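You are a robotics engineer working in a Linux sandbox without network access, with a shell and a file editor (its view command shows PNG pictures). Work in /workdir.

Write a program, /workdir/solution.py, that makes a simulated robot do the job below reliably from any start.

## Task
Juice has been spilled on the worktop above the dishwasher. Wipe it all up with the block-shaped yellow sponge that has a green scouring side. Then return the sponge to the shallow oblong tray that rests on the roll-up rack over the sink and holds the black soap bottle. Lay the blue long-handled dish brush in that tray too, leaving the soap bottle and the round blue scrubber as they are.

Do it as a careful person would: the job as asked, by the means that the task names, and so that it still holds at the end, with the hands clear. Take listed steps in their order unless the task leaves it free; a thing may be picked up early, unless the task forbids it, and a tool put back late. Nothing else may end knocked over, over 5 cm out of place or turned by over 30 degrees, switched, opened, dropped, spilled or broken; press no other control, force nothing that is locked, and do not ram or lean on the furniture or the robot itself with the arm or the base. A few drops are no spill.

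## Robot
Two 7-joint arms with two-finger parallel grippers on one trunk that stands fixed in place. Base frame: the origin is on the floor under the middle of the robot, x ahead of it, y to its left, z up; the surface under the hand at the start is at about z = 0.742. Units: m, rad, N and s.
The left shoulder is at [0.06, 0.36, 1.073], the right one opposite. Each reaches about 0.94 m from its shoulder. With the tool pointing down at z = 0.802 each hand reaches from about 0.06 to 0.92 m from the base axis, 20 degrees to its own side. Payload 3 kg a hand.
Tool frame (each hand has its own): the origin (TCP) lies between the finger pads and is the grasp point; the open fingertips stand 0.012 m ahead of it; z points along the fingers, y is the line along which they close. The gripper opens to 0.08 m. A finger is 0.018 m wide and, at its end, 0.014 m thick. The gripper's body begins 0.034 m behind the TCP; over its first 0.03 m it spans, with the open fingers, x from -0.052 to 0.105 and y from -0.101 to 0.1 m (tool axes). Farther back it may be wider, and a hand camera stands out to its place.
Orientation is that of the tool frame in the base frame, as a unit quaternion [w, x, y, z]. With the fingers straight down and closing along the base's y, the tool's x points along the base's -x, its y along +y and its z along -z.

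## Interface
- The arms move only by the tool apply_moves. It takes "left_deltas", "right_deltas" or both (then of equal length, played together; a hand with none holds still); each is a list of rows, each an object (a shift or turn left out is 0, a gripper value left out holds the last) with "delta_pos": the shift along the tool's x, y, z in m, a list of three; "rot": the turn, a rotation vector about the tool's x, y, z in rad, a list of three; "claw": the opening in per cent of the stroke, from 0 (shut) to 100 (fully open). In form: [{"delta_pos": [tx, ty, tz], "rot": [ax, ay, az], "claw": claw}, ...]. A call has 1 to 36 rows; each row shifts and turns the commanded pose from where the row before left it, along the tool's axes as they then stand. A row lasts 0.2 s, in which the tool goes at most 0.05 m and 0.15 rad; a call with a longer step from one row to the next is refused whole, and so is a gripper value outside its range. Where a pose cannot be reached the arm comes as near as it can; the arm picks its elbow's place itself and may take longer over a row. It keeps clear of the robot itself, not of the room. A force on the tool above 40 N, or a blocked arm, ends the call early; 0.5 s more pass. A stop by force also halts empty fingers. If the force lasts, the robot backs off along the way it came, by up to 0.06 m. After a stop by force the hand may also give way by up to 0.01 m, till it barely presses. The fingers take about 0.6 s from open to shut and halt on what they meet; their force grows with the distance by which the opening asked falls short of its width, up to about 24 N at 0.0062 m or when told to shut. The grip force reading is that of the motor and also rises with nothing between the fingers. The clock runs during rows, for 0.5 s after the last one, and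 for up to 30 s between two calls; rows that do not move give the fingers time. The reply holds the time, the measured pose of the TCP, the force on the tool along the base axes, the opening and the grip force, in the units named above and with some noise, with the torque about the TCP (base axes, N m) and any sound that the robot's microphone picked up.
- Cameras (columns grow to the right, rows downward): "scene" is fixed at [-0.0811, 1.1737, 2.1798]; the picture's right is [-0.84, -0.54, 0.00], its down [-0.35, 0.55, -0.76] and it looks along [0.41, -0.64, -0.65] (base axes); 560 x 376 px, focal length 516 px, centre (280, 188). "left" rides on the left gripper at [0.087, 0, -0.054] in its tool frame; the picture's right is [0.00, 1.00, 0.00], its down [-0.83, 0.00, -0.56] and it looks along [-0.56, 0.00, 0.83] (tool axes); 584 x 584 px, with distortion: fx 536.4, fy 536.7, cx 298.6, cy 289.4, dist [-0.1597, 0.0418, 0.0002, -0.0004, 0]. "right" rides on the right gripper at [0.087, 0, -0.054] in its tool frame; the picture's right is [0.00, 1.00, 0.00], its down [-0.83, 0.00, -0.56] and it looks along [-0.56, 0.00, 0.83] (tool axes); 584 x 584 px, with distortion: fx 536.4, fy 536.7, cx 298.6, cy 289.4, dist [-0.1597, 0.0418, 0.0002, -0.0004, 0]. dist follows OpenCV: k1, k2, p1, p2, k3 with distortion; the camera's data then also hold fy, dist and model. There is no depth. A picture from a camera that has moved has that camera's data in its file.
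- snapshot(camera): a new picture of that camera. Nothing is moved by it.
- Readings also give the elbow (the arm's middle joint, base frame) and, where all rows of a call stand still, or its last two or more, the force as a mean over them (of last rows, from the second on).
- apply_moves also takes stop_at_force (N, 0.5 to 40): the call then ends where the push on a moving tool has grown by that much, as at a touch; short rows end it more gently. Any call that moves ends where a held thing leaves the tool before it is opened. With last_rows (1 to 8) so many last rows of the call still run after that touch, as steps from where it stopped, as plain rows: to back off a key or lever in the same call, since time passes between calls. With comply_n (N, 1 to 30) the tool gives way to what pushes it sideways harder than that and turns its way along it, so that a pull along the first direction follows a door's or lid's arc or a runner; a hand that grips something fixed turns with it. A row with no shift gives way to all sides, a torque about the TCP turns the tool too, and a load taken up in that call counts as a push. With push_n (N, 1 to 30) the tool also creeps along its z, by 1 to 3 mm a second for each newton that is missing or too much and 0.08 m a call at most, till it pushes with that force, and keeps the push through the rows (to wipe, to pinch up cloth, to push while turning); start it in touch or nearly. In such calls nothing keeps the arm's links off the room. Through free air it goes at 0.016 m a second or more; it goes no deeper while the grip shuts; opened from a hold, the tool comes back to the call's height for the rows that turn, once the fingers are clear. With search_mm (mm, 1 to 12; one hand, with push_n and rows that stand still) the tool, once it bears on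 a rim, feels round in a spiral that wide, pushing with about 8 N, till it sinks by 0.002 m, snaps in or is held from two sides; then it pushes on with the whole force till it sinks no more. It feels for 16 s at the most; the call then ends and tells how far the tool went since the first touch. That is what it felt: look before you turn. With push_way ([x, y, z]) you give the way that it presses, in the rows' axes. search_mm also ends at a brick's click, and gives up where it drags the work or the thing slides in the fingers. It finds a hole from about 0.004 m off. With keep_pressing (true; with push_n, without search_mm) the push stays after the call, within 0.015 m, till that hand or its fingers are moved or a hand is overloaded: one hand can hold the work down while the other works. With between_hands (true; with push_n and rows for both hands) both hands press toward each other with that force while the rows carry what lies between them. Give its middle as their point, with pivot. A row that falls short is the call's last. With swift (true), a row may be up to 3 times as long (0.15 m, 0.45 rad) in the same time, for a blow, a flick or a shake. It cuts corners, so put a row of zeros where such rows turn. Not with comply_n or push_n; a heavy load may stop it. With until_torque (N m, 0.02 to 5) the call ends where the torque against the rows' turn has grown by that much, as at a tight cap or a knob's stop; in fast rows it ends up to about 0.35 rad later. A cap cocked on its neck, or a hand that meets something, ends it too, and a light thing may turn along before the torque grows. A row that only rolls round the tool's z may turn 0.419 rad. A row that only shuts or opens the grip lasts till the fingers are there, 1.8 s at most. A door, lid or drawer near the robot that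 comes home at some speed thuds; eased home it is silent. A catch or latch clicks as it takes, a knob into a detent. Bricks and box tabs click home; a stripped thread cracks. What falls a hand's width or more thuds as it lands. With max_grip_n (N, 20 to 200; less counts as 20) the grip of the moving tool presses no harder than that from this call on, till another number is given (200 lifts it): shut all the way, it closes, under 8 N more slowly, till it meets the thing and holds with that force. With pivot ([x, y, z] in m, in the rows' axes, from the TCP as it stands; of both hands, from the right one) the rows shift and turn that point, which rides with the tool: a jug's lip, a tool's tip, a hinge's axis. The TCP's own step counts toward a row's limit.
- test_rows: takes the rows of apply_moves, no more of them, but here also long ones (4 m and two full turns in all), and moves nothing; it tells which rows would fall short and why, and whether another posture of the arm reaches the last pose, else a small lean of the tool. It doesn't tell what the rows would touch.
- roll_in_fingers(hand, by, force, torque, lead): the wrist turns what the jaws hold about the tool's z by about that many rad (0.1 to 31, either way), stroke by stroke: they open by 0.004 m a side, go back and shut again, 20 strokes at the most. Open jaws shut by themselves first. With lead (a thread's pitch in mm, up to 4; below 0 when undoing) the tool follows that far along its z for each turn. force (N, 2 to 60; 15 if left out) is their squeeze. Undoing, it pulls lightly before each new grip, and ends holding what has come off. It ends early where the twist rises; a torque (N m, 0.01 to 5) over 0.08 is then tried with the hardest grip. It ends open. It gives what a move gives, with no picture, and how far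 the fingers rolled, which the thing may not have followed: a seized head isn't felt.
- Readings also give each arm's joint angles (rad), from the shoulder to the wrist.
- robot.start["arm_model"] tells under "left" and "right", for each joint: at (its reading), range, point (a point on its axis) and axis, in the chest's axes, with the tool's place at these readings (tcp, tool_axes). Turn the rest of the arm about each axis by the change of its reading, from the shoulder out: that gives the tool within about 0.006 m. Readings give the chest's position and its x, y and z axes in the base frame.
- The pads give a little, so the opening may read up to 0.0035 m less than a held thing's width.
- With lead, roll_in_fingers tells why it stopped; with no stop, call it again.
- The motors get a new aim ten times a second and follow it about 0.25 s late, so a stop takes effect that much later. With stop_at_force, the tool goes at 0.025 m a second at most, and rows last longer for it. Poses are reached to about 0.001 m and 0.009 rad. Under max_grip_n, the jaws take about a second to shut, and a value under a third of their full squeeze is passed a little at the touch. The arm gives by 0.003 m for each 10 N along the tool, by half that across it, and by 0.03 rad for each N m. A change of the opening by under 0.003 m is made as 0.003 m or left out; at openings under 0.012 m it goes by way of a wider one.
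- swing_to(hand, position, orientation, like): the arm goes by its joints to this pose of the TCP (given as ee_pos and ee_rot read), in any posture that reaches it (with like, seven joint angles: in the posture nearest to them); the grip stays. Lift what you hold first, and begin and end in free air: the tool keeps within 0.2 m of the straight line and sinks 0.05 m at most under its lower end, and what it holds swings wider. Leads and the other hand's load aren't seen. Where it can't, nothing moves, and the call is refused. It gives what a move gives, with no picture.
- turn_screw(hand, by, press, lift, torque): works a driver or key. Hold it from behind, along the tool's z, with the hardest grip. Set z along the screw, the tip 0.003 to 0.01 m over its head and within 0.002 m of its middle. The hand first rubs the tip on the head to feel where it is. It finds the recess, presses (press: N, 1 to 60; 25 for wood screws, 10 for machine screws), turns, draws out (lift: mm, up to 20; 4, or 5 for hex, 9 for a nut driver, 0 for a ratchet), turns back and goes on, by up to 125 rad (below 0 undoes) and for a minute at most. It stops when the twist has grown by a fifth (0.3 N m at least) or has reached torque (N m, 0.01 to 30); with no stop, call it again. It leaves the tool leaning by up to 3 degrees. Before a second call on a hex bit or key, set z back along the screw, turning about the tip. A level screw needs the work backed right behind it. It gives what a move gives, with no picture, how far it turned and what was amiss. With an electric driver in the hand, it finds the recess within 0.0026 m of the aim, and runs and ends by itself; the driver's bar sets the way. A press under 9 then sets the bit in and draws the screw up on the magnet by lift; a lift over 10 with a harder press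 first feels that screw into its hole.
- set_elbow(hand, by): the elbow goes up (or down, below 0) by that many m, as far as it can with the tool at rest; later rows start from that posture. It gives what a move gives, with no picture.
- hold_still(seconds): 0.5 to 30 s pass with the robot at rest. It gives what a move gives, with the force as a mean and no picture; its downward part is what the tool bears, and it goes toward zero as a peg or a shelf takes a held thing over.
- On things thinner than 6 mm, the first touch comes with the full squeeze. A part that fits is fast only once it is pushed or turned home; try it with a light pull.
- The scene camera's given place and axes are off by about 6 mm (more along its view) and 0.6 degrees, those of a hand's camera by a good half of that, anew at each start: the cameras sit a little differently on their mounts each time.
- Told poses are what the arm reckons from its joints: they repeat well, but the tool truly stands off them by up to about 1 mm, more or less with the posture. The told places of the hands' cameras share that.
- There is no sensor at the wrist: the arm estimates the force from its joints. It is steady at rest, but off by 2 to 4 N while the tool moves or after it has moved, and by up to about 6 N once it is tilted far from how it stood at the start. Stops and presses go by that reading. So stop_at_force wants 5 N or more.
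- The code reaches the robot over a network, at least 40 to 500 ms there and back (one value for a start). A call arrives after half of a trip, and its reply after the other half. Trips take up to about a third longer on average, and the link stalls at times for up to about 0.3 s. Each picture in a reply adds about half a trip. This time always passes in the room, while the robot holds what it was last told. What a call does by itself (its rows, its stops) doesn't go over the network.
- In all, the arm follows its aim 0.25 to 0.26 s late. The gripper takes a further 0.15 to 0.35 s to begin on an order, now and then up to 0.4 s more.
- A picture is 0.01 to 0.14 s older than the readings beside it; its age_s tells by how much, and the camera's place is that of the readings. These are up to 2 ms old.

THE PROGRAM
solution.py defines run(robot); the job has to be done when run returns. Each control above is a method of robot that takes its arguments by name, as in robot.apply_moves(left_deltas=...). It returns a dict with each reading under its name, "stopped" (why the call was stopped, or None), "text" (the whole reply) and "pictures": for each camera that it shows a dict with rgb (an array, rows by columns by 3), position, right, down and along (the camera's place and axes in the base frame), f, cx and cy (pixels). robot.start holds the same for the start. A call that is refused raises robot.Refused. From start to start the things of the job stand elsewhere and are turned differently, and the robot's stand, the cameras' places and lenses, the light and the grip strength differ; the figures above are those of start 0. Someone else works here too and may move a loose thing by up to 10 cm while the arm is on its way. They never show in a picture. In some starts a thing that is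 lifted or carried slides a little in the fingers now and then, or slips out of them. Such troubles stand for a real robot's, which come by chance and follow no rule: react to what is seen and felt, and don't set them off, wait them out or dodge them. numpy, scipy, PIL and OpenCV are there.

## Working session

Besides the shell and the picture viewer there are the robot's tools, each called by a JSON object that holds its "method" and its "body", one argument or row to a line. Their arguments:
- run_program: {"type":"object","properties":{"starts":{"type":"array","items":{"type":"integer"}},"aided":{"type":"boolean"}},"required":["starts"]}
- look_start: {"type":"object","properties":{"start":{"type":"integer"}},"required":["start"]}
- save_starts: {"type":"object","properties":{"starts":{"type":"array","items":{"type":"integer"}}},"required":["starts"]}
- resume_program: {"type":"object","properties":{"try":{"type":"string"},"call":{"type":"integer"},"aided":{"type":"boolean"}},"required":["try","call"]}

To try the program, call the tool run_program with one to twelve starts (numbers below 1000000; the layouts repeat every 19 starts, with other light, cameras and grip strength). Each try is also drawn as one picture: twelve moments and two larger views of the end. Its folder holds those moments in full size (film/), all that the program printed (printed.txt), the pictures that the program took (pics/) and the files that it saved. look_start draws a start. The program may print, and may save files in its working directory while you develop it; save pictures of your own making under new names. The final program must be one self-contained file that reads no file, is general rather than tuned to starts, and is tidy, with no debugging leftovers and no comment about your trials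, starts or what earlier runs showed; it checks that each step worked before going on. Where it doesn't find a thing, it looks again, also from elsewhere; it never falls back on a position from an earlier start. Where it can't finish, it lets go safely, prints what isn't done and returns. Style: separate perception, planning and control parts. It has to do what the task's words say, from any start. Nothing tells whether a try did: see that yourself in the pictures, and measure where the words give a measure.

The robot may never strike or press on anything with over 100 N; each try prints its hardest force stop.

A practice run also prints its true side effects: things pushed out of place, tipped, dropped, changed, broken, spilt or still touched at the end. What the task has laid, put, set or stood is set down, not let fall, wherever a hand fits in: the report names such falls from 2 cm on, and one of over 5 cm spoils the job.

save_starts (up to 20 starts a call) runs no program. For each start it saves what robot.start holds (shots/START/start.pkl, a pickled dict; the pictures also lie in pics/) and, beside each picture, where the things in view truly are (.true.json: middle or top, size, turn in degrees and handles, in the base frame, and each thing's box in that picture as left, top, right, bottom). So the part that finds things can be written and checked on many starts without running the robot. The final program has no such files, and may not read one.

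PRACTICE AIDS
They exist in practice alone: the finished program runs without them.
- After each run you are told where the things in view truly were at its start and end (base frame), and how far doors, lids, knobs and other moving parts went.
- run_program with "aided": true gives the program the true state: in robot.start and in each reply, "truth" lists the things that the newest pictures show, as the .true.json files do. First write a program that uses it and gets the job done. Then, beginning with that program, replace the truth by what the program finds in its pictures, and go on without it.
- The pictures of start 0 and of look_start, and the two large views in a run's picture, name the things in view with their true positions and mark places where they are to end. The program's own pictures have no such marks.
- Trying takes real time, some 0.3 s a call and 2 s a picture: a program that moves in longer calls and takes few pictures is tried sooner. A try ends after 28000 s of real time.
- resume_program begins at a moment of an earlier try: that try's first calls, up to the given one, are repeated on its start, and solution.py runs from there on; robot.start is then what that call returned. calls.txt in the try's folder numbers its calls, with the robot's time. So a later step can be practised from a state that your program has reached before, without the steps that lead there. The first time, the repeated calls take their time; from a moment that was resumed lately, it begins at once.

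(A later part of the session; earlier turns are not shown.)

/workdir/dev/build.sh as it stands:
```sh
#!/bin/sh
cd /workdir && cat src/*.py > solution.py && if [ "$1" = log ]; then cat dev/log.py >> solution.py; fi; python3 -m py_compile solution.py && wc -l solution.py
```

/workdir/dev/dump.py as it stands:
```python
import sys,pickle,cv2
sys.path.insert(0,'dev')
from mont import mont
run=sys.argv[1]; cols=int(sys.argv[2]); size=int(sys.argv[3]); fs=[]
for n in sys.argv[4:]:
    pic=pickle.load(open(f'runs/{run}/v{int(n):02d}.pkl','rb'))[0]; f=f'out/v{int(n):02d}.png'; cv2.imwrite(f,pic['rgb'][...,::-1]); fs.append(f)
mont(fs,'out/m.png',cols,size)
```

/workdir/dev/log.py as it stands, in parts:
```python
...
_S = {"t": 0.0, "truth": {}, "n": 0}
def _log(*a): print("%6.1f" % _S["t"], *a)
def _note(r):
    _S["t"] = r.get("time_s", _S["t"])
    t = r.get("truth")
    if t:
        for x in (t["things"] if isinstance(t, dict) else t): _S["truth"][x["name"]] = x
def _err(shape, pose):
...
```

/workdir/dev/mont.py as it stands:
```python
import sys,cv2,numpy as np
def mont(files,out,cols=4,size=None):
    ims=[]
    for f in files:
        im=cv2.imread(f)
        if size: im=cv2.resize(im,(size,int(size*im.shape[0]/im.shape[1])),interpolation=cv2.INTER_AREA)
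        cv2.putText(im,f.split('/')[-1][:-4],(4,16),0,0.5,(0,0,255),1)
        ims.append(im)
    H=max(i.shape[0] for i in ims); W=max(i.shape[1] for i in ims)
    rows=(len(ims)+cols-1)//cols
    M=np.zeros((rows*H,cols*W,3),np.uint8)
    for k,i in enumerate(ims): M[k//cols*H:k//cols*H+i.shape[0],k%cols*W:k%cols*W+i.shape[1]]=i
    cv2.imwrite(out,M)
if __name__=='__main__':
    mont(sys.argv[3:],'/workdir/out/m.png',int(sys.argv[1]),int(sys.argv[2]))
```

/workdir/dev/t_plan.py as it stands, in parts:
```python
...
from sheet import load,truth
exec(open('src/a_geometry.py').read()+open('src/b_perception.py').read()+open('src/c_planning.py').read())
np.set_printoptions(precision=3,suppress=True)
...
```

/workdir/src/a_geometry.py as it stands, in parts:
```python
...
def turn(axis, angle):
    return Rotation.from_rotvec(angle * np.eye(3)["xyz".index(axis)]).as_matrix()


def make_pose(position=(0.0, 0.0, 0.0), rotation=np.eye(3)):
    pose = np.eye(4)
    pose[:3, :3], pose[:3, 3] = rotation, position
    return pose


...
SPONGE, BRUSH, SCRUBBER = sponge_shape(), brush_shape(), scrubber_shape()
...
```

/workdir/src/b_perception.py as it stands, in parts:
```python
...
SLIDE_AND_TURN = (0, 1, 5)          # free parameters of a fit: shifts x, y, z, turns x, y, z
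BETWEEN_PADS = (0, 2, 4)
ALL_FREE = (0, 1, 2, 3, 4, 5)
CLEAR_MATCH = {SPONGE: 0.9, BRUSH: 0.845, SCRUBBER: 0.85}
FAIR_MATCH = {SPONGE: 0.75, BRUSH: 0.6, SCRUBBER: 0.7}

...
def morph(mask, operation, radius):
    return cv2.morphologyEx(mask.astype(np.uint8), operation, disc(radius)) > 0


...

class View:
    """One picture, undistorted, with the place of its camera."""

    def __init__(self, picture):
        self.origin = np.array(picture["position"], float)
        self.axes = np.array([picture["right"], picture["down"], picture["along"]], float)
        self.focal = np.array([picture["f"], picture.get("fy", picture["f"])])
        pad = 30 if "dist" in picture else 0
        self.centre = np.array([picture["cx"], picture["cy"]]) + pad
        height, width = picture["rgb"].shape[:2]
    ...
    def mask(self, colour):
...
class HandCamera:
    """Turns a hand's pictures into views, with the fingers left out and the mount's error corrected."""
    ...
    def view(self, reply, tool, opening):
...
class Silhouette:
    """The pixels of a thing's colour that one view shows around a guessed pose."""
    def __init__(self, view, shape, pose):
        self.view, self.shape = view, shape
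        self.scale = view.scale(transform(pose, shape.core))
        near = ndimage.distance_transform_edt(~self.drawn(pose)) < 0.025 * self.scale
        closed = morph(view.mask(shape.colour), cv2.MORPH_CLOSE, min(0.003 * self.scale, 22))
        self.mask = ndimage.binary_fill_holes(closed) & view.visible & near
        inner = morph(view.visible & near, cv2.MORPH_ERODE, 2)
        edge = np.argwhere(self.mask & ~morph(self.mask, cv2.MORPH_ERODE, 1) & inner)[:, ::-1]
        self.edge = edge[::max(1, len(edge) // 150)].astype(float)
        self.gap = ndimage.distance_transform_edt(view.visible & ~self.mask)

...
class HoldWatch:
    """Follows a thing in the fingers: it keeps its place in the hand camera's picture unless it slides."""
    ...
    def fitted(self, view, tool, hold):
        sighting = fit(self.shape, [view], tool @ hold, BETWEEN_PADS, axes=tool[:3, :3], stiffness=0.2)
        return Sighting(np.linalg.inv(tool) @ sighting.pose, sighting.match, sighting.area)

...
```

{"method": "run_program", "body": {
  "starts": [114,120],
  "aided": true
}}

```text
start 114: the program ran to its end; ended at 198 s after 128 calls; force stops 0; side effects: none; picture: runs/012_start114/film.png
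truly, at the start (base frame, m): sponge middle [0.58, 0.35, 0.929]; sponge tray top [0.757, -0.153, 0.932], turned -90.0 degrees; dish brush middle [0.769, 0.334, 0.94], turned -159.0 degrees; rack rod middle [0.703, -0.137, 0.925], turned to 0.0 degrees (shut 0.0, open 42.0); scrubber grip middle [0.778, -0.138, 1.0], turned -78.0 degrees; rack rod middle [0.703, -0.152, 0.925], turned to -0.0 degrees (shut 0.0, open 42.0); rack rod middle [0.703, -0.122, 0.925], turned to 0.0 degrees (shut 0.0, open 42.0); rack rod middle [0.703, -0.167, 0.925], turned to -0.0 degrees (shut 0.0, open 42.0); rack rod middle [0.703, -0.107, 0.925], turned to 0.0 degrees (shut 0.0, open 42.0); rack rod middle [0.703, -0.182, 0.925], turned to 0.0 degrees (shut 0.0, open 42.0); rack rod middle [0.703, -0.092, 0.925], turned to -0.0 degrees (shut 0.0, open 42.0); rack rod middle [0.703, -0.197, 0.925], turned to -0.0 degrees (shut 0.0, open 42.0); rack rod middle [0.703, -0.077, 0.925], turned to -0.0 degrees (shut 0.0, open 42.0); rack rod middle [0.703, -0.212, 0.925], turned to 0.0 degrees (shut 0.0, open 42.0); rack rod middle [0.703, -0.061, 0.925], turned to 0.0 degrees (shut 0.0, open 42.0); rack rod middle [0.703, -0.228, 0.925], turned to -0.0 degrees (shut 0.0, open 42.0)
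truly, at the end (base frame, m): sponge middle [0.646, -0.131, 0.946]; dish brush middle [0.705, -0.207, 0.958], turned 175.0 degrees; roll-up drying rack middle [0.703, -0.288, 0.924], turned -90.0 degrees; rack rod middle [0.703, -0.243, 0.925], turned to -0.0 degrees (shut 0.0, open 42.0); rack rod middle [0.703, -0.228, 0.925], turned to -0.0 degrees (shut 0.0, open 42.0); tap spout middle [0.863, -0.456, 1.251], turned to 0.0 degrees (shut 0.0, open 35.0)
truly, parts that move: rack rod turns from 0 (shut) to 42 (open) degrees: 0 at the start, 0 to 0 on the way, -0 at the end; rack rod turns from 0 (shut) to 42 (open) degrees: -0 at the start, -0 to -0 on the way, -0 at the end; rack rod turns from 0 (shut) to 42 (open) degrees: 0 at the start, 0 to 0 on the way, 0 at the end; rack rod turns from 0 (shut) to 42 (open) degrees: -0 at the start, -0 to -0 on the way, 0 at the end; rack rod turns from 0 (shut) to 42 (open) degrees: 0 at the start, 0 to 0 on the way, 0 at the end; rack rod turns from 0 (shut) to 42 (open) degrees: 0 at the start, 0 to 0 on the way, -0 at the end; rack rod turns from 0 (shut) to 42 (open) degrees: -0 at the start, -0 to -0 on the way, -0 at the end; rack rod turns from 0 (shut) to 42 (open) degrees: -0 at the start, -0 to -0 on the way, -0 at the end
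in row 12 (left hand): the force on the tool changed by as much as was asked; the commanded pose now lies on the row's line, as far along as t
 162.3    mv l 1  [0.6264, -0.2013, 0.9756] F [0.2, 0.7, 2.1] w 0.0733 0.1 
 163.2    mv l 1  [0.6263, -0.2013, 0.9756] F [0.0, 0.8, 2.2] w 0.0733 0.1 
 165.3    mv l 7  [0.6079, -0.1992, 1.0638] F [0.4, -0.3, 2.3] w 0.0733 0.0 
 166.3    mv l 1  [0.6079, -0.1993, 1.0637] F [0.3, -0.4, 2.2] w 0.0796 0.1 
 167.2    mv l 1  [0.6079, -0.1993, 1.0638] F [0.3, -0.4, 2.1] w 0.0796 0.0 
 171.2    mv l 17  [0.4216, 0.4409, 1.1937] F [0.5, -1.1, 0.2] w 0.0796 0.1 
 174.5    mv r 9  [0.6194, -0.1946, 1.1446] F [-0.7, 0.3, 1.7] w 0.08 0.0 
 174.5    look r v41
 177.6    mv r 7  [0.634, -0.2561, 1.1459] F [-0.7, -0.7, 1.5] w 0.08 0.1 
 177.6    look r v42
 177.6   measure dish brush m 0.87 at [ 0.625 -0.199  0.965] yaw -6 tilt 1 bottom 0.9324 ERR [-1.3  0.5 -1. ] yaw -0.7
 177.6   settle dish brush m 0.86 at [ 0.626 -0.199  0.963] yaw -6 tilt 0 bottom 0.9305 ERR [-0.4  0.6 -2.9] yaw -0.7
 179.7    mv r 2  [0.6311, -0.2267, 1.1749] F [-2.2, -0.4, 2.7] w 0.08 0.0 
 179.7    look r v43
 182.0    mv r 7  [0.6045, -0.1423, 1.1748] F [-1.1, -0.8, 1.5] w 0.08 0.0 
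 182.0    look r v44
 182.0   measure scrubber m 0.85 at [ 0.778 -0.139  0.972] yaw 131 tilt 3 bottom 0.9300
 182.0   settle scrubber m 0.85 at [ 0.779 -0.138  0.971] yaw 131 tilt 0 bottom 0.9309
 182.0 MEASURE_TRAY (True, array([ 0.758, -0.153,  0.931]), np.float64(1.4), array([ 0.779, -0.138,  0.931]), array([ 0.861, -0.162,  0.931]), [np.float64(0.91304856597475), np.float64(0.9138533566259105), np.float64(0.9153047883181623)])
 185.5    mv r 3  [0.5644, -0.1291, 1.1458] F [-0.4, -1.4, 2.7] w 0.08 0.1 
 185.5    look r v45
 187.8    mv r 7  [0.5884, -0.1876, 1.1455] F [-1.1, 0.3, 1.0] w 0.08 0.2 
 187.8    look r v46
 187.8   measure sponge m 0.97 at [ 0.645 -0.131  0.946] yaw 1 tilt 2 bottom 0.9309 ERR [-0.8 -0.4  0.4] yaw 89.5
 187.8   settle sponge m 0.98 at [ 0.646 -0.131  0.945] yaw 1 tilt 0 bottom 0.9309 ERR [-0.2 -0.  -1.1] yaw 89.5
 191.0    mv r 8  [0.4191, -0.4395, 1.1929] F [-0.3, 0.5, 1.6] w 0.08 0.0 
 193.3    mv l 8  [0.4392, 0.1629, 1.1088] F [-0.3, 1.0, 1.0] w 0.0796 0.2 
 193.3    look l v47
 195.6    mv l 7  [0.464, 0.2219, 1.1094] F [-0.2, -0.8, 0.8] w 0.0796 0.0 
 195.6    look l v48
 195.6 LOOK_FOR_JUICE (0.0, None)
 198.0    mv l 7  [0.4206, 0.4403, 1.1927] F [1.0, 0.3, 1.7] w 0.0796 0.1 
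done: the juice is wiped up, sponge and brush lie in the tray

start 120: the program ran to its end; ended at 245 s after 152 calls; force stops 0; side effects: none; picture: runs/012_start120/film.png
truly, at the start (base frame, m): sponge middle [0.73, 0.35, 0.929]; sponge tray top [0.907, -0.153, 0.932], turned -90.0 degrees; dish brush middle [0.99, 0.18, 0.94], turned 173.0 degrees; dishwasher start button middle [0.496, 0.038, 0.866], slid to -0.0 (shut 0.0, open 0.002); rack rod middle [0.853, -0.228, 0.925], turned to -0.0 degrees (shut 0.0, open 42.0); rack rod middle [0.853, -0.212, 0.925], turned to 0.0 degrees (shut 0.0, open 42.0); rack rod middle [0.853, -0.243, 0.925], turned to -0.0 degrees (shut 0.0, open 42.0); rack rod middle [0.853, -0.197, 0.925], turned to -0.0 degrees (shut 0.0, open 42.0); rack rod middle [0.853, -0.182, 0.925], turned to 0.0 degrees (shut 0.0, open 42.0); rack rod middle [0.853, -0.167, 0.925], turned to -0.0 degrees (shut 0.0, open 42.0); rack rod middle [0.853, -0.152, 0.925], turned to -0.0 degrees (shut 0.0, open 42.0)
truly, at the end (base frame, m): sponge middle [0.796, -0.131, 0.946]; sponge tray top [0.907, -0.153, 0.932], turned -90.0 degrees; dish brush middle [0.857, -0.212, 0.958], turned 174.0 degrees
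truly, parts that move: dishwasher start button slides from 0 (shut) to 2 (open) mm: -0 at the start, -0 to -0 on the way, -0 at the end; rack rod turns from 0 (shut) to 42 (open) degrees: -0 at the start, -0 to -0 on the way, -0 at the end; rack rod turns from 0 (shut) to 42 (open) degrees: 0 at the start, 0 to 0 on the way, 0 at the end; rack rod turns from 0 (shut) to 42 (open) degrees: -0 at the start, -0 to -0 on the way, -0 at the end; rack rod turns from 0 (shut) to 42 (open) degrees: -0 at the start, -0 to -0 on the way, -0 at the end; rack rod turns from 0 (shut) to 42 (open) degrees: 0 at the start, 0 to 0 on the way, -0 at the end; rack rod turns from 0 (shut) to 42 (open) degrees: -0 at the start, -0 to -0 on the way, 0 at the end; rack rod turns from 0 (shut) to 42 (open) degrees: -0 at the start, -0 to -0 on the way, -0 at the end
t_force': 6.0} [0.7799, -0.2019, 0.9775] F [-0.3, -2.3, 1.3] w 0.0474 20.6 stopped in row 11 (right hand): the force on the tool changed by as much as was asked; the commanded pose now lies on the row's line, as far along as 
 210.4    mv r 1  [0.7799, -0.2018, 0.9775] F [0.2, -2.0, 0.5] w 0.0743 0.1 
 211.3    mv r 1  [0.7799, -0.2018, 0.9775] F [-0.1, -1.7, 0.2] w 0.0743 0.0 
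 213.4    mv r 7  [0.7753, -0.2055, 1.0676] F [1.0, -2.3, 0.1] w 0.0743 0.1 
 214.7    mv r 1  [0.7754, -0.2056, 1.0675] F [1.0, -2.5, 0.0] w 0.08 0.1 
 215.7    mv r 1  [0.7754, -0.2056, 1.0675] F [0.6, -2.2, 0.2] w 0.08 0.1 
 217.4    mv r 5  [0.7369, -0.1846, 1.1255] F [-0.4, -1.7, 0.4] w 0.08 0.1 
 217.4    look r v49
 219.9    mv r 7  [0.7549, -0.2755, 1.1248] F [-0.8, -2.6, 0.1] w 0.08 0.1 
 219.9    look r v50
 219.9   measure dish brush m 0.90 at [ 0.776 -0.204  0.965] yaw -6 tilt 2 bottom 0.9323 ERR [-2.1  0.8 -0.4] yaw 0.2
 219.9   settle dish brush m 0.87 at [ 0.777 -0.203  0.963] yaw -5 tilt 0 bottom 0.9303 ERR [-1.8  1.3 -3. ] yaw 0.6
 222.1    mv r 2  [0.7399, -0.2512, 1.1489] F [0.2, -2.7, 0.6] w 0.08 0.1 
 222.1    look r v51
 224.6    mv r 7  [0.7092, -0.13, 1.1475] F [0.0, -1.5, 0.0] w 0.08 0.0 
 224.6    look r v52
 224.6   measure scrubber m 0.80 at [ 0.933 -0.139  0.971] yaw 123 tilt 5 bottom 0.9260
 224.6   settle scrubber m 0.80 at [ 0.931 -0.139  0.971] yaw 121 tilt 0 bottom 0.9305
 224.6 MEASURE_TRAY (True, array([ 0.909, -0.155,  0.931]), np.float64(1.1), array([ 0.931, -0.139,  0.931]), array([ 1.02 , -0.163,  0.931]), [np.float64(0.9141210623054866), np.float64(0.9124240879055415), np.float64(0.9135363837756776)])
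 229.4    mv r 3  [0.7159, -0.1244, 1.1452] F [-0.8, -1.1, 0.9] w 0.08 0.1 
 229.4    look r v53
 231.9    mv r 7  [0.7345, -0.1839, 1.1454] F [-1.0, -1.6, 1.1] w 0.08 0.0 
 231.9    look r v54
 231.9   measure sponge m 0.96 at [ 0.796 -0.133  0.946] yaw 1 tilt 1 bottom 0.9313 ERR [-0.5 -1.5  0.4] yaw 88.5
 231.9   settle sponge m 0.95 at [ 0.796 -0.132  0.945] yaw 1 tilt 0 bottom 0.9305 ERR [ 0.3 -1.2 -1.5] yaw 88.6
 235.8    mv r 11  [0.4202, -0.4406, 1.1944] F [-0.7, -0.7, -0.8] w 0.08 0.1 
 239.1    mv l 9  [0.5853, 0.1602, 1.108] F [0.5, 0.9, -1.6] w 0.08 0.0 
 239.1    look l v55
 242.3    mv l 7  [0.605, 0.2191, 1.1084] F [-0.6, 0.4, -1.0] w 0.08 0.0 
 242.3    look l v56
 242.3 LOOK_FOR_JUICE (0.0, None)
 245.1    mv l 8  [0.42, 0.4403, 1.1944] F [-2.3, 1.1, -0.1] w 0.08 0.0 
done: the juice is wiped up, sponge and brush lie in the tray
```

View /workdir/runs/012_start114/film.png

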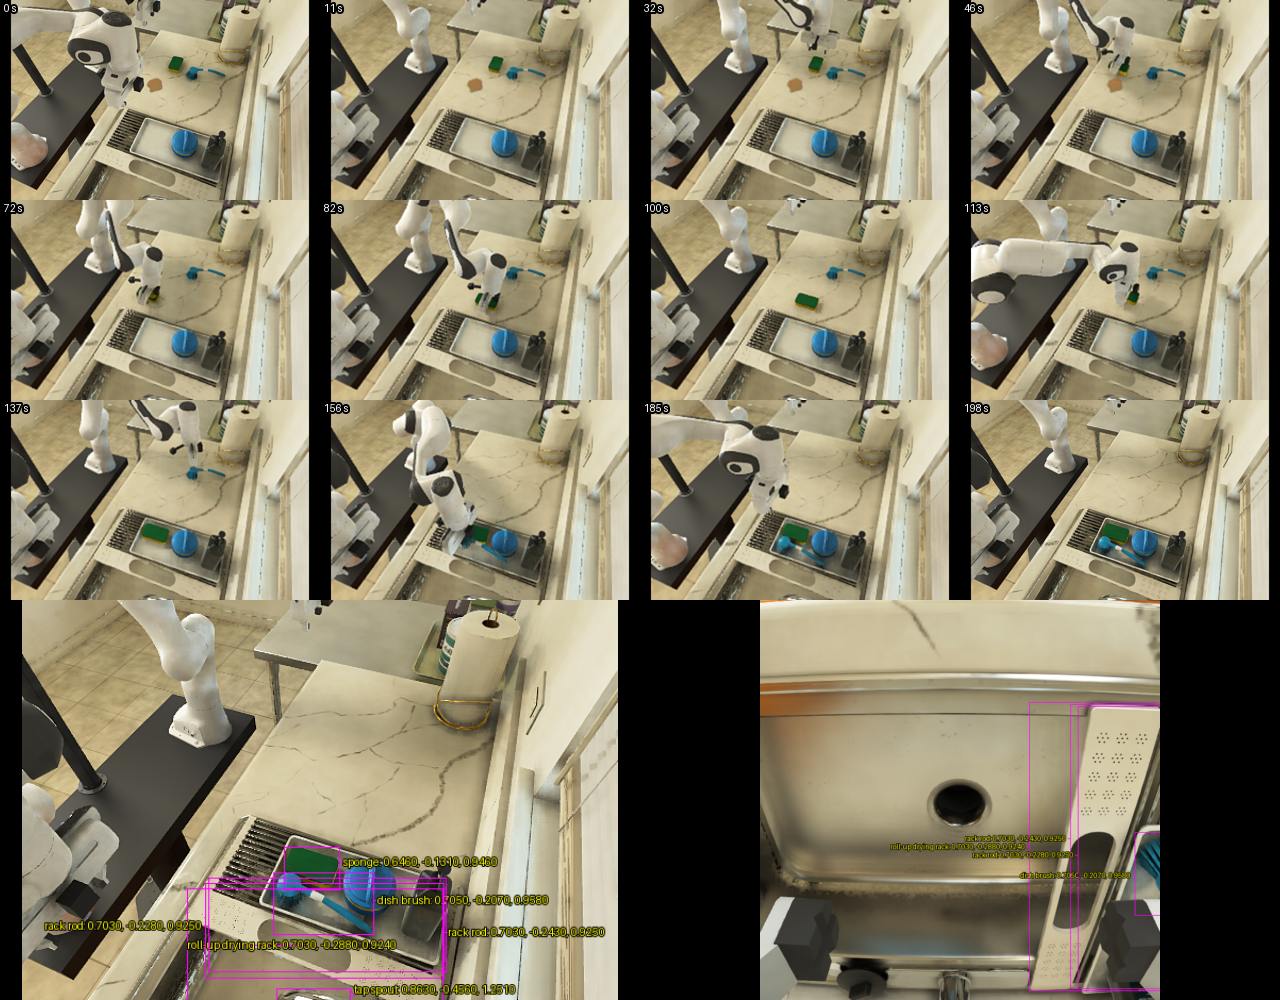

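```bash
cd /workdir; for s in 114 120; do echo == $s; grep -h "PLAN\|trying\|SLID True\|LOOK_FOR\|SURVEY\|left the tool\|  fit" runs/012_start$s/printed.txt | cut -c1-150; done
```

```text
== 114
  26.0 SURVEY (array([0.913, 0.914]), array([0.869, 0.569, 0.913]), 60.84, array([0.477, 0.11 , 0.913]), array([0.561, 0.216, 0.913]))
  26.0 PLAN sponge left site [0.    0.    0.007] tilt/yaw [-0.     0.15   1.609] goal [0.623 0.068 0.927] 0 cost 2.6 strokes 6
  32.1   fit sponge m 0.96 at [0.58  0.349 0.927] yaw 92 tilt 0 bottom 0.9130 ERR [ 0.2 -1.4 -2. ] yaw -0.3
  34.3   fit sponge m 0.95 at [0.58  0.349 0.927] yaw 92 tilt 0 bottom 0.9130 ERR [-0.5 -1.5 -2. ] yaw -0.1
  39.2   fit sponge m 0.97 at [0.58  0.348 0.928] yaw 92 tilt 0 bottom 0.9138 ERR [ 0.1 -1.7 -0.9] yaw -0.4
  95.9 LOOK_FOR_JUICE (0.0, None)
  95.9 PLAN sponge right site [0.    0.    0.007] tilt/yaw [0.    0.    0.008] goal [ 0.646 -0.131  0.944] 1 cost 1.3 strokes 0
 104.1   fit sponge m 0.97 at [0.625 0.068 0.927] yaw -0 tilt 0 bottom 0.9135 ERR [-0.8  0.2 -1.5] yaw 87.9
 106.4   fit sponge m 0.96 at [0.625 0.069 0.927] yaw -0 tilt 0 bottom 0.9135 ERR [-0.6  1.4 -1.5] yaw 87.6
 111.4   fit sponge m 0.98 at [0.624 0.068 0.93 ] yaw -0 tilt 1 bottom 0.9149 ERR [-1.7  0.3  0.8] yaw 87.8
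 130.6 PLAN dish brush left site [0.007 0.    0.046] tilt/yaw [ 0.    -0.207  0.375] goal [ 0.62  -0.201  0.93 ] -5 cost 3.0 strokes 0
 137.5   fit dish brush m 0.88 at [0.693 0.303 0.946] yaw 21 tilt 0 bottom 0.9130 ERR [-2.2 -2.2 -2.3] yaw 0.1
 139.7   fit dish brush m 0.88 at [0.693 0.303 0.946] yaw 24 tilt 0 bottom 0.9130 ERR [-4.1  1.6 -2.3] yaw 3.4
 144.4   fit dish brush m 0.97 at [0.686 0.301 0.955] yaw 21 tilt 4 bottom 0.9108 ERR [-10.1  -5.2   2. ] yaw -0.8
 195.6 LOOK_FOR_JUICE (0.0, None)
== 120
  30.1 SURVEY (array([0.914, 0.912]), array([1.022, 0.559, 0.914]), 60.480000000000004, array([0.625, 0.113, 0.914]), array([0.707, 0.221, 0.914]))
  30.1 PLAN sponge left site [0.    0.    0.007] tilt/yaw [ 0.     0.    -1.542] goal [0.713 0.067 0.927] -150 cost 2.5 strokes 6
  37.0   fit sponge m 0.97 at [0.731 0.352 0.928] yaw 92 tilt 0 bottom 0.9141 ERR [ 0.6  2.  -0.9] yaw 0.3
  39.3   fit sponge m 0.97 at [0.73  0.351 0.928] yaw 92 tilt 0 bottom 0.9141 ERR [ 0.4  1.  -0.9] yaw 0.5
  43.6    mv l 1  [0.7312, 0.3517, 0.936] F [-0.7, 1.6, 1.4] w 0.0409 7.2 stopped in row 1 (left hand): the held thing left the tool; the commanded po
  44.5   fit sponge m 0.98 at [0.731 0.351 0.93 ] yaw 92 tilt 0 bottom 0.9156 ERR [0.3 1.2 0.8] yaw 0.3
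  77.7   fit sponge m 0.97 at [0.667 0.077 0.93 ] yaw 180 tilt 0 bottom 0.9156 ERR [-0.6 -0.7  0.9] yaw 87.9
  77.7 HAS_SLID True
  79.6   fit sponge m 0.98 at [0.667 0.076 0.947] yaw 180 tilt 1 bottom 0.9323 ERR [-0.4  0.   0.8] yaw 87.9
  79.6 HAS_SLID True
 105.4 LOOK_FOR_JUICE (0.0, None)
 105.4 PLAN sponge right site [0.    0.    0.007] tilt/yaw [ 0.    -0.15   0.534] goal [ 0.796 -0.131  0.945] 1 cost 1.7 strokes 0
 113.7   fit sponge m 0.98 at [0.714 0.068 0.927] yaw 30 tilt 0 bottom 0.9133 ERR [ 0.2  0.5 -1.7] yaw -61.9
 116.1   fit sponge m 0.97 at [0.714 0.069 0.927] yaw 30 tilt 0 bottom 0.9133 ERR [-0.2  0.8 -1.7] yaw -61.9
 120.3    mv r 1  [0.7141, 0.0682, 0.9346] F [0.4, -3.6, 2.1] w 0.0409 7.5 stopped in row 1 (right hand): the held thing left the tool; the commanded 
 121.2   fit sponge m 0.98 at [0.713 0.068 0.929] yaw 30 tilt 2 bottom 0.9136 ERR [-0.9 -0.4  0.2] yaw -61.9
 142.5 PLAN dish brush left site [0.007 0.    0.046] tilt/yaw [-0.    -0.507 -0.149] goal [0.62  0.067 0.913] 0 cost 5.0 strokes 0
 151.2   fit dish brush m 0.89 at [0.908 0.191 0.947] yaw -8 tilt 0 bottom 0.9141 ERR [-4.   0.7 -1.2] yaw -0.8
 153.5   fit dish brush m 0.91 at [0.908 0.189 0.947] yaw -8 tilt 0 bottom 0.9141 ERR [-4.1 -2.6 -1.2] yaw -1.4
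 158.7   fit dish brush m 0.97 at [0.903 0.192 0.949] yaw -8 tilt 9 bottom 0.8898 ERR [-10.3   2.  -10.9] yaw 0.2
 179.7 PLAN dish brush right site [0.007 0.    0.046] tilt/yaw [ 0.027 -0.061  0.298] goal [ 0.773 -0.2    0.931] -6 cost 1.8 strokes 0
 188.3   fit dish brush m 0.88 at [0.627 0.069 0.946] yaw 1 tilt 0 bottom 0.9133 ERR [-2.3  0.4 -2. ] yaw 0.6
 190.7   fit dish brush m 0.87 at [0.627 0.068 0.946] yaw 3 tilt 0 bottom 0.9133 ERR [-1.9  3.  -2. ] yaw 3.1
 195.9   fit dish brush m 0.93 at [0.621 0.066 0.955] yaw 0 tilt 18 bottom 0.8713 ERR [-14.   -2.8 -15.6] yaw -0.6
 242.3 LOOK_FOR_JUICE (0.0, None)
```

```bash
cd /workdir; grep -A40 "PLAN dish" runs/012_start120/printed.txt | cut -c1-140 | tail -44 | head -36; python3 dev/dump.py 012_start120 4 330 41 42 43 44 45 46 48 50
```

```text
 179.7    look l v41
 179.7   measure dish brush m 0.86 at [0.627 0.071 0.946] yaw -0 tilt 2 bottom 0.9120 ERR [-2.   1.7 -3. ] yaw -0.3
 179.7   settle dish brush m 0.86 at [0.627 0.071 0.946] yaw -0 tilt 0 bottom 0.9133 ERR [-2.3  1.5 -2. ] yaw -0.0
 179.7 PLAN dish brush right site [0.007 0.    0.046] tilt/yaw [ 0.027 -0.061  0.298] goal [ 0.773 -0.2    0.931] -6 cost 1.8 strokes 0
 184.6    mv l 10  [0.4203, 0.4408, 1.1916] F [0.5, -0.5, -0.9] w 0.08 0.1 
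 188.3    mv r 14  [0.6263, 0.0675, 1.049] F [1.4, -0.8, 0.9] w 0.08 0.1 
 188.3    look r v42
 188.3   fit dish brush m 0.88 at [0.627 0.069 0.946] yaw 1 tilt 0 bottom 0.9133 ERR [-2.3  0.4 -2. ] yaw 0.6
 190.7    mv r 6  [0.6288, 0.0665, 0.994] F [0.0, -2.0, 0.4] w 0.08 0.2 
 190.7    look r v43
 190.7   fit dish brush m 0.87 at [0.627 0.068 0.946] yaw 3 tilt 0 bottom 0.9133 ERR [-1.9  3.  -2. ] yaw 3.1
 193.5    mv r 4 {'stop_at_force': 10} [0.6307, 0.0686, 0.9592] F [-0.6, 0.0, 0.3] w 0.08 0.1 
 195.0    mv r 1  [0.6307, 0.0685, 0.9594] F [-0.6, 0.2, 0.1] w 0.0474 20.8 
 195.9    mv r 1  [0.6307, 0.0686, 0.9594] F [-0.7, -0.1, 0.2] w 0.0474 21.2 
 195.9    look r v44
 195.9   fit dish brush m 0.93 at [0.621 0.066 0.955] yaw 0 tilt 18 bottom 0.8713 ERR [-14.   -2.8 -15.6] yaw -0.6
 198.0    mv r 4  [0.6307, 0.069, 1.0188] F [-0.9, -0.6, 1.1] w 0.0474 21.8 
 198.0    look r v45
 198.0 HAS_SLID False
 201.7    mv r 13  [0.6604, -0.2162, 1.0197] F [-0.8, -2.1, 0.9] w 0.0474 21.2 
 201.7    look r v46
 201.7 HAS_SLID False
 204.0    mv r 6  [0.7796, -0.2002, 1.0188] F [-1.7, -1.7, -0.5] w 0.0474 21.1 
 204.0    look r v47
 204.0 HAS_SLID False
 205.8    mv r 3  [0.7801, -0.201, 0.9929] F [-0.7, -0.8, -0.6] w 0.0474 20.4 
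 205.8    look r v48
 205.8 HAS_SLID False
 209.1    mv r 15 {'stop_at_force': 6.0} [0.7799, -0.2019, 0.9775] F [-0.3, -2.3, 1.3] w 0.0474 20.6 stopped in row 11 (right hand): the for
 210.4    mv r 1  [0.7799, -0.2018, 0.9775] F [0.2, -2.0, 0.5] w 0.0743 0.1 
 211.3    mv r 1  [0.7799, -0.2018, 0.9775] F [-0.1, -1.7, 0.2] w 0.0743 0.0 
 213.4    mv r 7  [0.7753, -0.2055, 1.0676] F [1.0, -2.3, 0.1] w 0.0743 0.1 
 214.7    mv r 1  [0.7754, -0.2056, 1.0675] F [1.0, -2.5, 0.0] w 0.08 0.1 
 215.7    mv r 1  [0.7754, -0.2056, 1.0675] F [0.6, -2.2, 0.2] w 0.08 0.1 
 217.4    mv r 5  [0.7369, -0.1846, 1.1255] F [-0.4, -1.7, 0.4] w 0.08 0.1 
 217.4    look r v49
```

View /workdir/out/m.png

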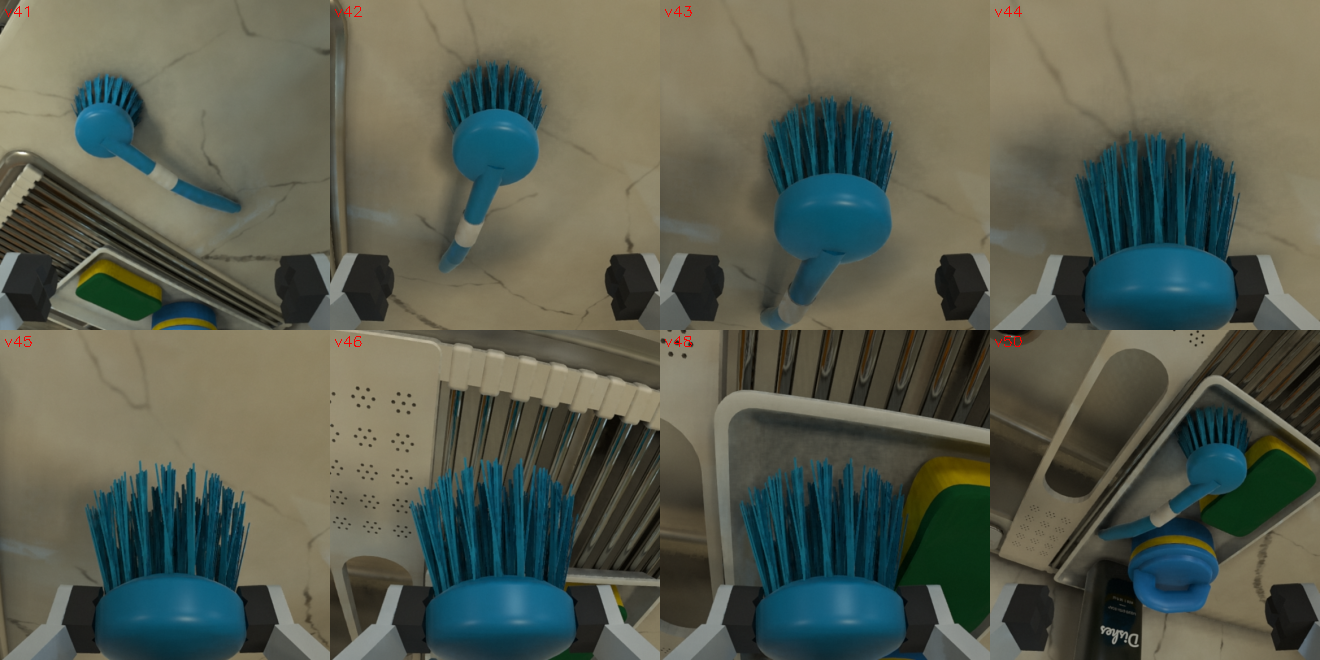

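```bash
cd /workdir; cat > dev/sub.py <<'E'
def sub(path, old, new):
    s=open(path).read(); assert s.count(old)==1,(path,old,s.count(old)); open(path,'w').write(s.replace(old,new))
A,B,C,D,J=['src/'+n for n in ('a_geometry.py','b_perception.py','c_planning.py','d_control.py','e_job.py')]
E
python3 - <<'E'
exec(open('dev/sub.py').read())
sub(B,"BETWEEN_PADS = (0, 2, 4)\nALL_FREE = (0, 1, 2, 3, 4, 5)\n","ALL_FREE = (0, 1, 2, 3, 4, 5)\nBETWEEN_PADS = {SPONGE: (0, 2, 4), BRUSH: (2,)}     # the camera sees little of a held brush\n")
sub(B,"tool @ hold, BETWEEN_PADS, axes=tool[:3, :3], stiffness=0.2)","tool @ hold, BETWEEN_PADS[self.shape], tool[:3, :3], stiffness=0.2)")
sub('dev/log.py','''def _log(*a): print("%6.1f" % _S["t"], *a)''','''def _log(*a):
    with open("log.txt", "a") as f: print("%6.1f" % _S["t"], *a, file=f)
_print = print
def print(*a, **k):
    if k: return _print(*a, **k)
    _print(*a); _log("PRINT", *a)''')
E
cat > dev/t_hold.py <<'E'
import sys,pickle
exec(open('src/a_geometry.py').read()+open('src/b_perception.py').read())
np.set_printoptions(precision=1,suppress=True)
def load(run,n):
    pic,tool,op,errs,hand,tr=pickle.load(open(f'runs/{run}/v{n:02d}.pkl','rb')); c=HandCamera(hand); c.errors=list(errs)
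    return c.view({'pictures':{hand:pic}},tool,op),tool,op,tr
def brush(tr):
    x=[t for t in tr if t['name']=='dish brush'][0]; a=np.radians(x['yaw'])+np.pi
    return make_pose([*(np.array(x['centre'][:2])-0.082*np.array([np.cos(a),np.sin(a)])),0.915],turn('z',a))
for run,ns in (('012_start120',range(44,49)),('012_start120',range(35,40)),('012_start114',range(35,41))):
    w=None
    for n in ns:
        v,tool,op,tr=load(run,n)
        if op>0.07: continue
        if w is None:
            w=HoldWatch(BRUSH,np.linalg.inv(tool)@brush(tr),v,tool); print(run,n,'match %.2f'%w.seen.match,1e3*(w.seen.pose-w.hold)[:3,3])
        else:
            now=Silhouette(v,BRUSH,tool@w.seen.pose); ch=(now.mask^w.reference.mask)&v.visible&w.reference.view.visible
            f=w.fitted(v,tool,w.seen.pose)
            print('  ',n,'changed %.3f'%(morph(ch,cv2.MORPH_OPEN,6).sum()/w.reference.mask.sum()),'%.2f'%f.match,1e3*(f.pose-w.seen.pose)[:3,3])
E
python3 dev/t_hold.py; dev/build.sh log
```

```text
012_start120 44 match 0.91 [-0.   0.   5.7]
   45 changed 0.000 0.91 [ 0.   0.  -0.1]
   46 changed 0.029 0.80 [ 0.  -0.   7.4]
   47 changed 0.013 0.86 [-0.  -0.   0.2]
   48 changed 0.022 0.86 [0.  0.  0.5]
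012_start120 36 match 0.89 [0.  0.  4.2]
   37 changed 0.000 0.89 [ 0.   0.  -0.3]
   38 changed 0.000 0.89 [-0.  -0.  -0.7]
   39 changed 0.000 0.88 [0.  0.  0.3]
012_start114 35 match 0.87 [ 0.  -0.   8.8]
   36 changed 0.004 0.88 [-0.   0.  -0.3]
   37 changed 0.002 0.88 [ 0.  0. -0.]
   38 changed 0.002 0.85 [0.  0.  0.3]
   39 changed 0.002 0.86 [ 0.  -0.  -0.5]
   40 changed 0.000 0.85 [ 0.  -0.   0.6]
1651 solution.py
```

```bash
cd /workdir; cat > dev/t_mask.py <<'E'
import sys,pickle
exec(open('src/a_geometry.py').read()+open('src/b_perception.py').read())
def load(run,n):
    pic,tool,op,errs,hand,tr=pickle.load(open(f'runs/{run}/v{n:02d}.pkl','rb')); c=HandCamera(hand); c.errors=list(errs)
    return c.view({'pictures':{hand:pic}},tool,op),tool,op,tr
run,col=sys.argv[1:3]; ims=[]
for n in sys.argv[3:]:
    v=load(run,int(n))[0]; im=(np.clip(v.rgb*1.4,0,1)*255).astype(np.uint8); m=v.mask(col)
    im[m&~morph(m,cv2.MORPH_ERODE,1)]=(255,0,0); im[~v.visible]//=3; ims.append(cv2.resize(im[...,::-1],(430,430),interpolation=cv2.INTER_AREA))
cv2.imwrite('out/m.png',np.hstack(ims))
E
python3 dev/t_mask.py 012_start120 blue 44 46 48
```

```text
(no output)
```

View /workdir/out/m.png

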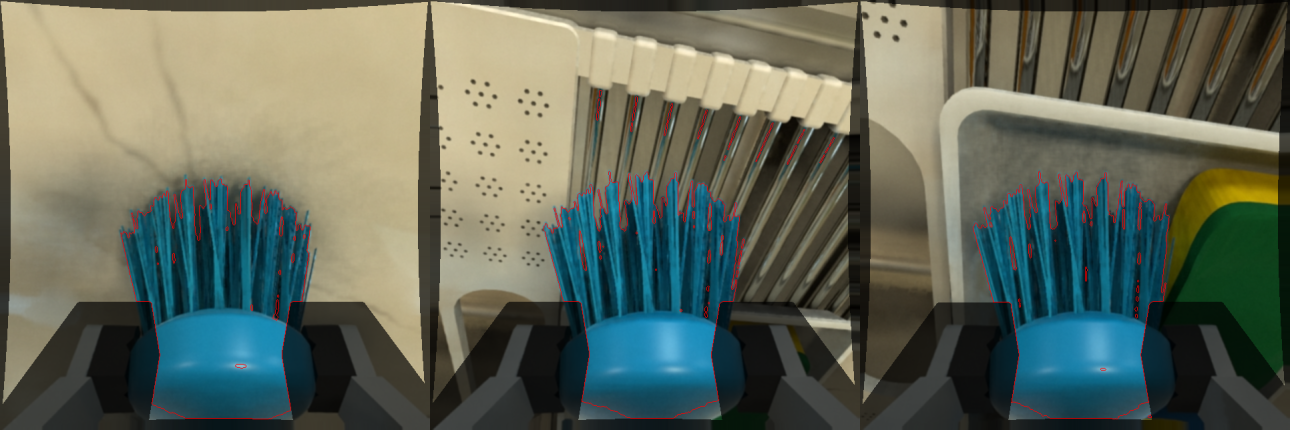

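```bash
cd /workdir; python3 - <<'E'
exec(open('dev/sub.py').read())
sub(B,'''        closed = morph(view.mask(shape.colour), cv2.MORPH_CLOSE, min(0.003 * self.scale, 22))
''','''        solid = without_specks(view.mask(shape.colour), (0.005 * self.scale) ** 2)
        closed = morph(solid, cv2.MORPH_CLOSE, min(0.003 * self.scale, 22))
''')
sub(B,'''class View:
''','''def without_specks(mask, min_area):
    _, labels, stats, _ = cv2.connectedComponentsWithStats(mask.astype(np.uint8))
    return mask & (stats[:, cv2.CC_STAT_AREA] >= min_area)[labels]


class View:
''')
E
python3 dev/t_hold.py | head -6; dev/build.sh log; python3 -c "
for l in (11,2,12,7,10,15): print(l, l+19*7)"
```

```text
012_start120 44 match 0.91 [-0.   0.   5.7]
   45 changed 0.000 0.91 [ 0.   0.  -0.3]
   46 changed 0.029 0.87 [-0.  -0.   0.7]
   47 changed 0.020 0.87 [-0.   0.   0.3]
   48 changed 0.025 0.86 [0.  0.  0.3]
012_start120 36 match 0.89 [0.  0.  4.3]
1657 solution.py
11 144
2 135
12 145
7 140
10 143
15 148
```

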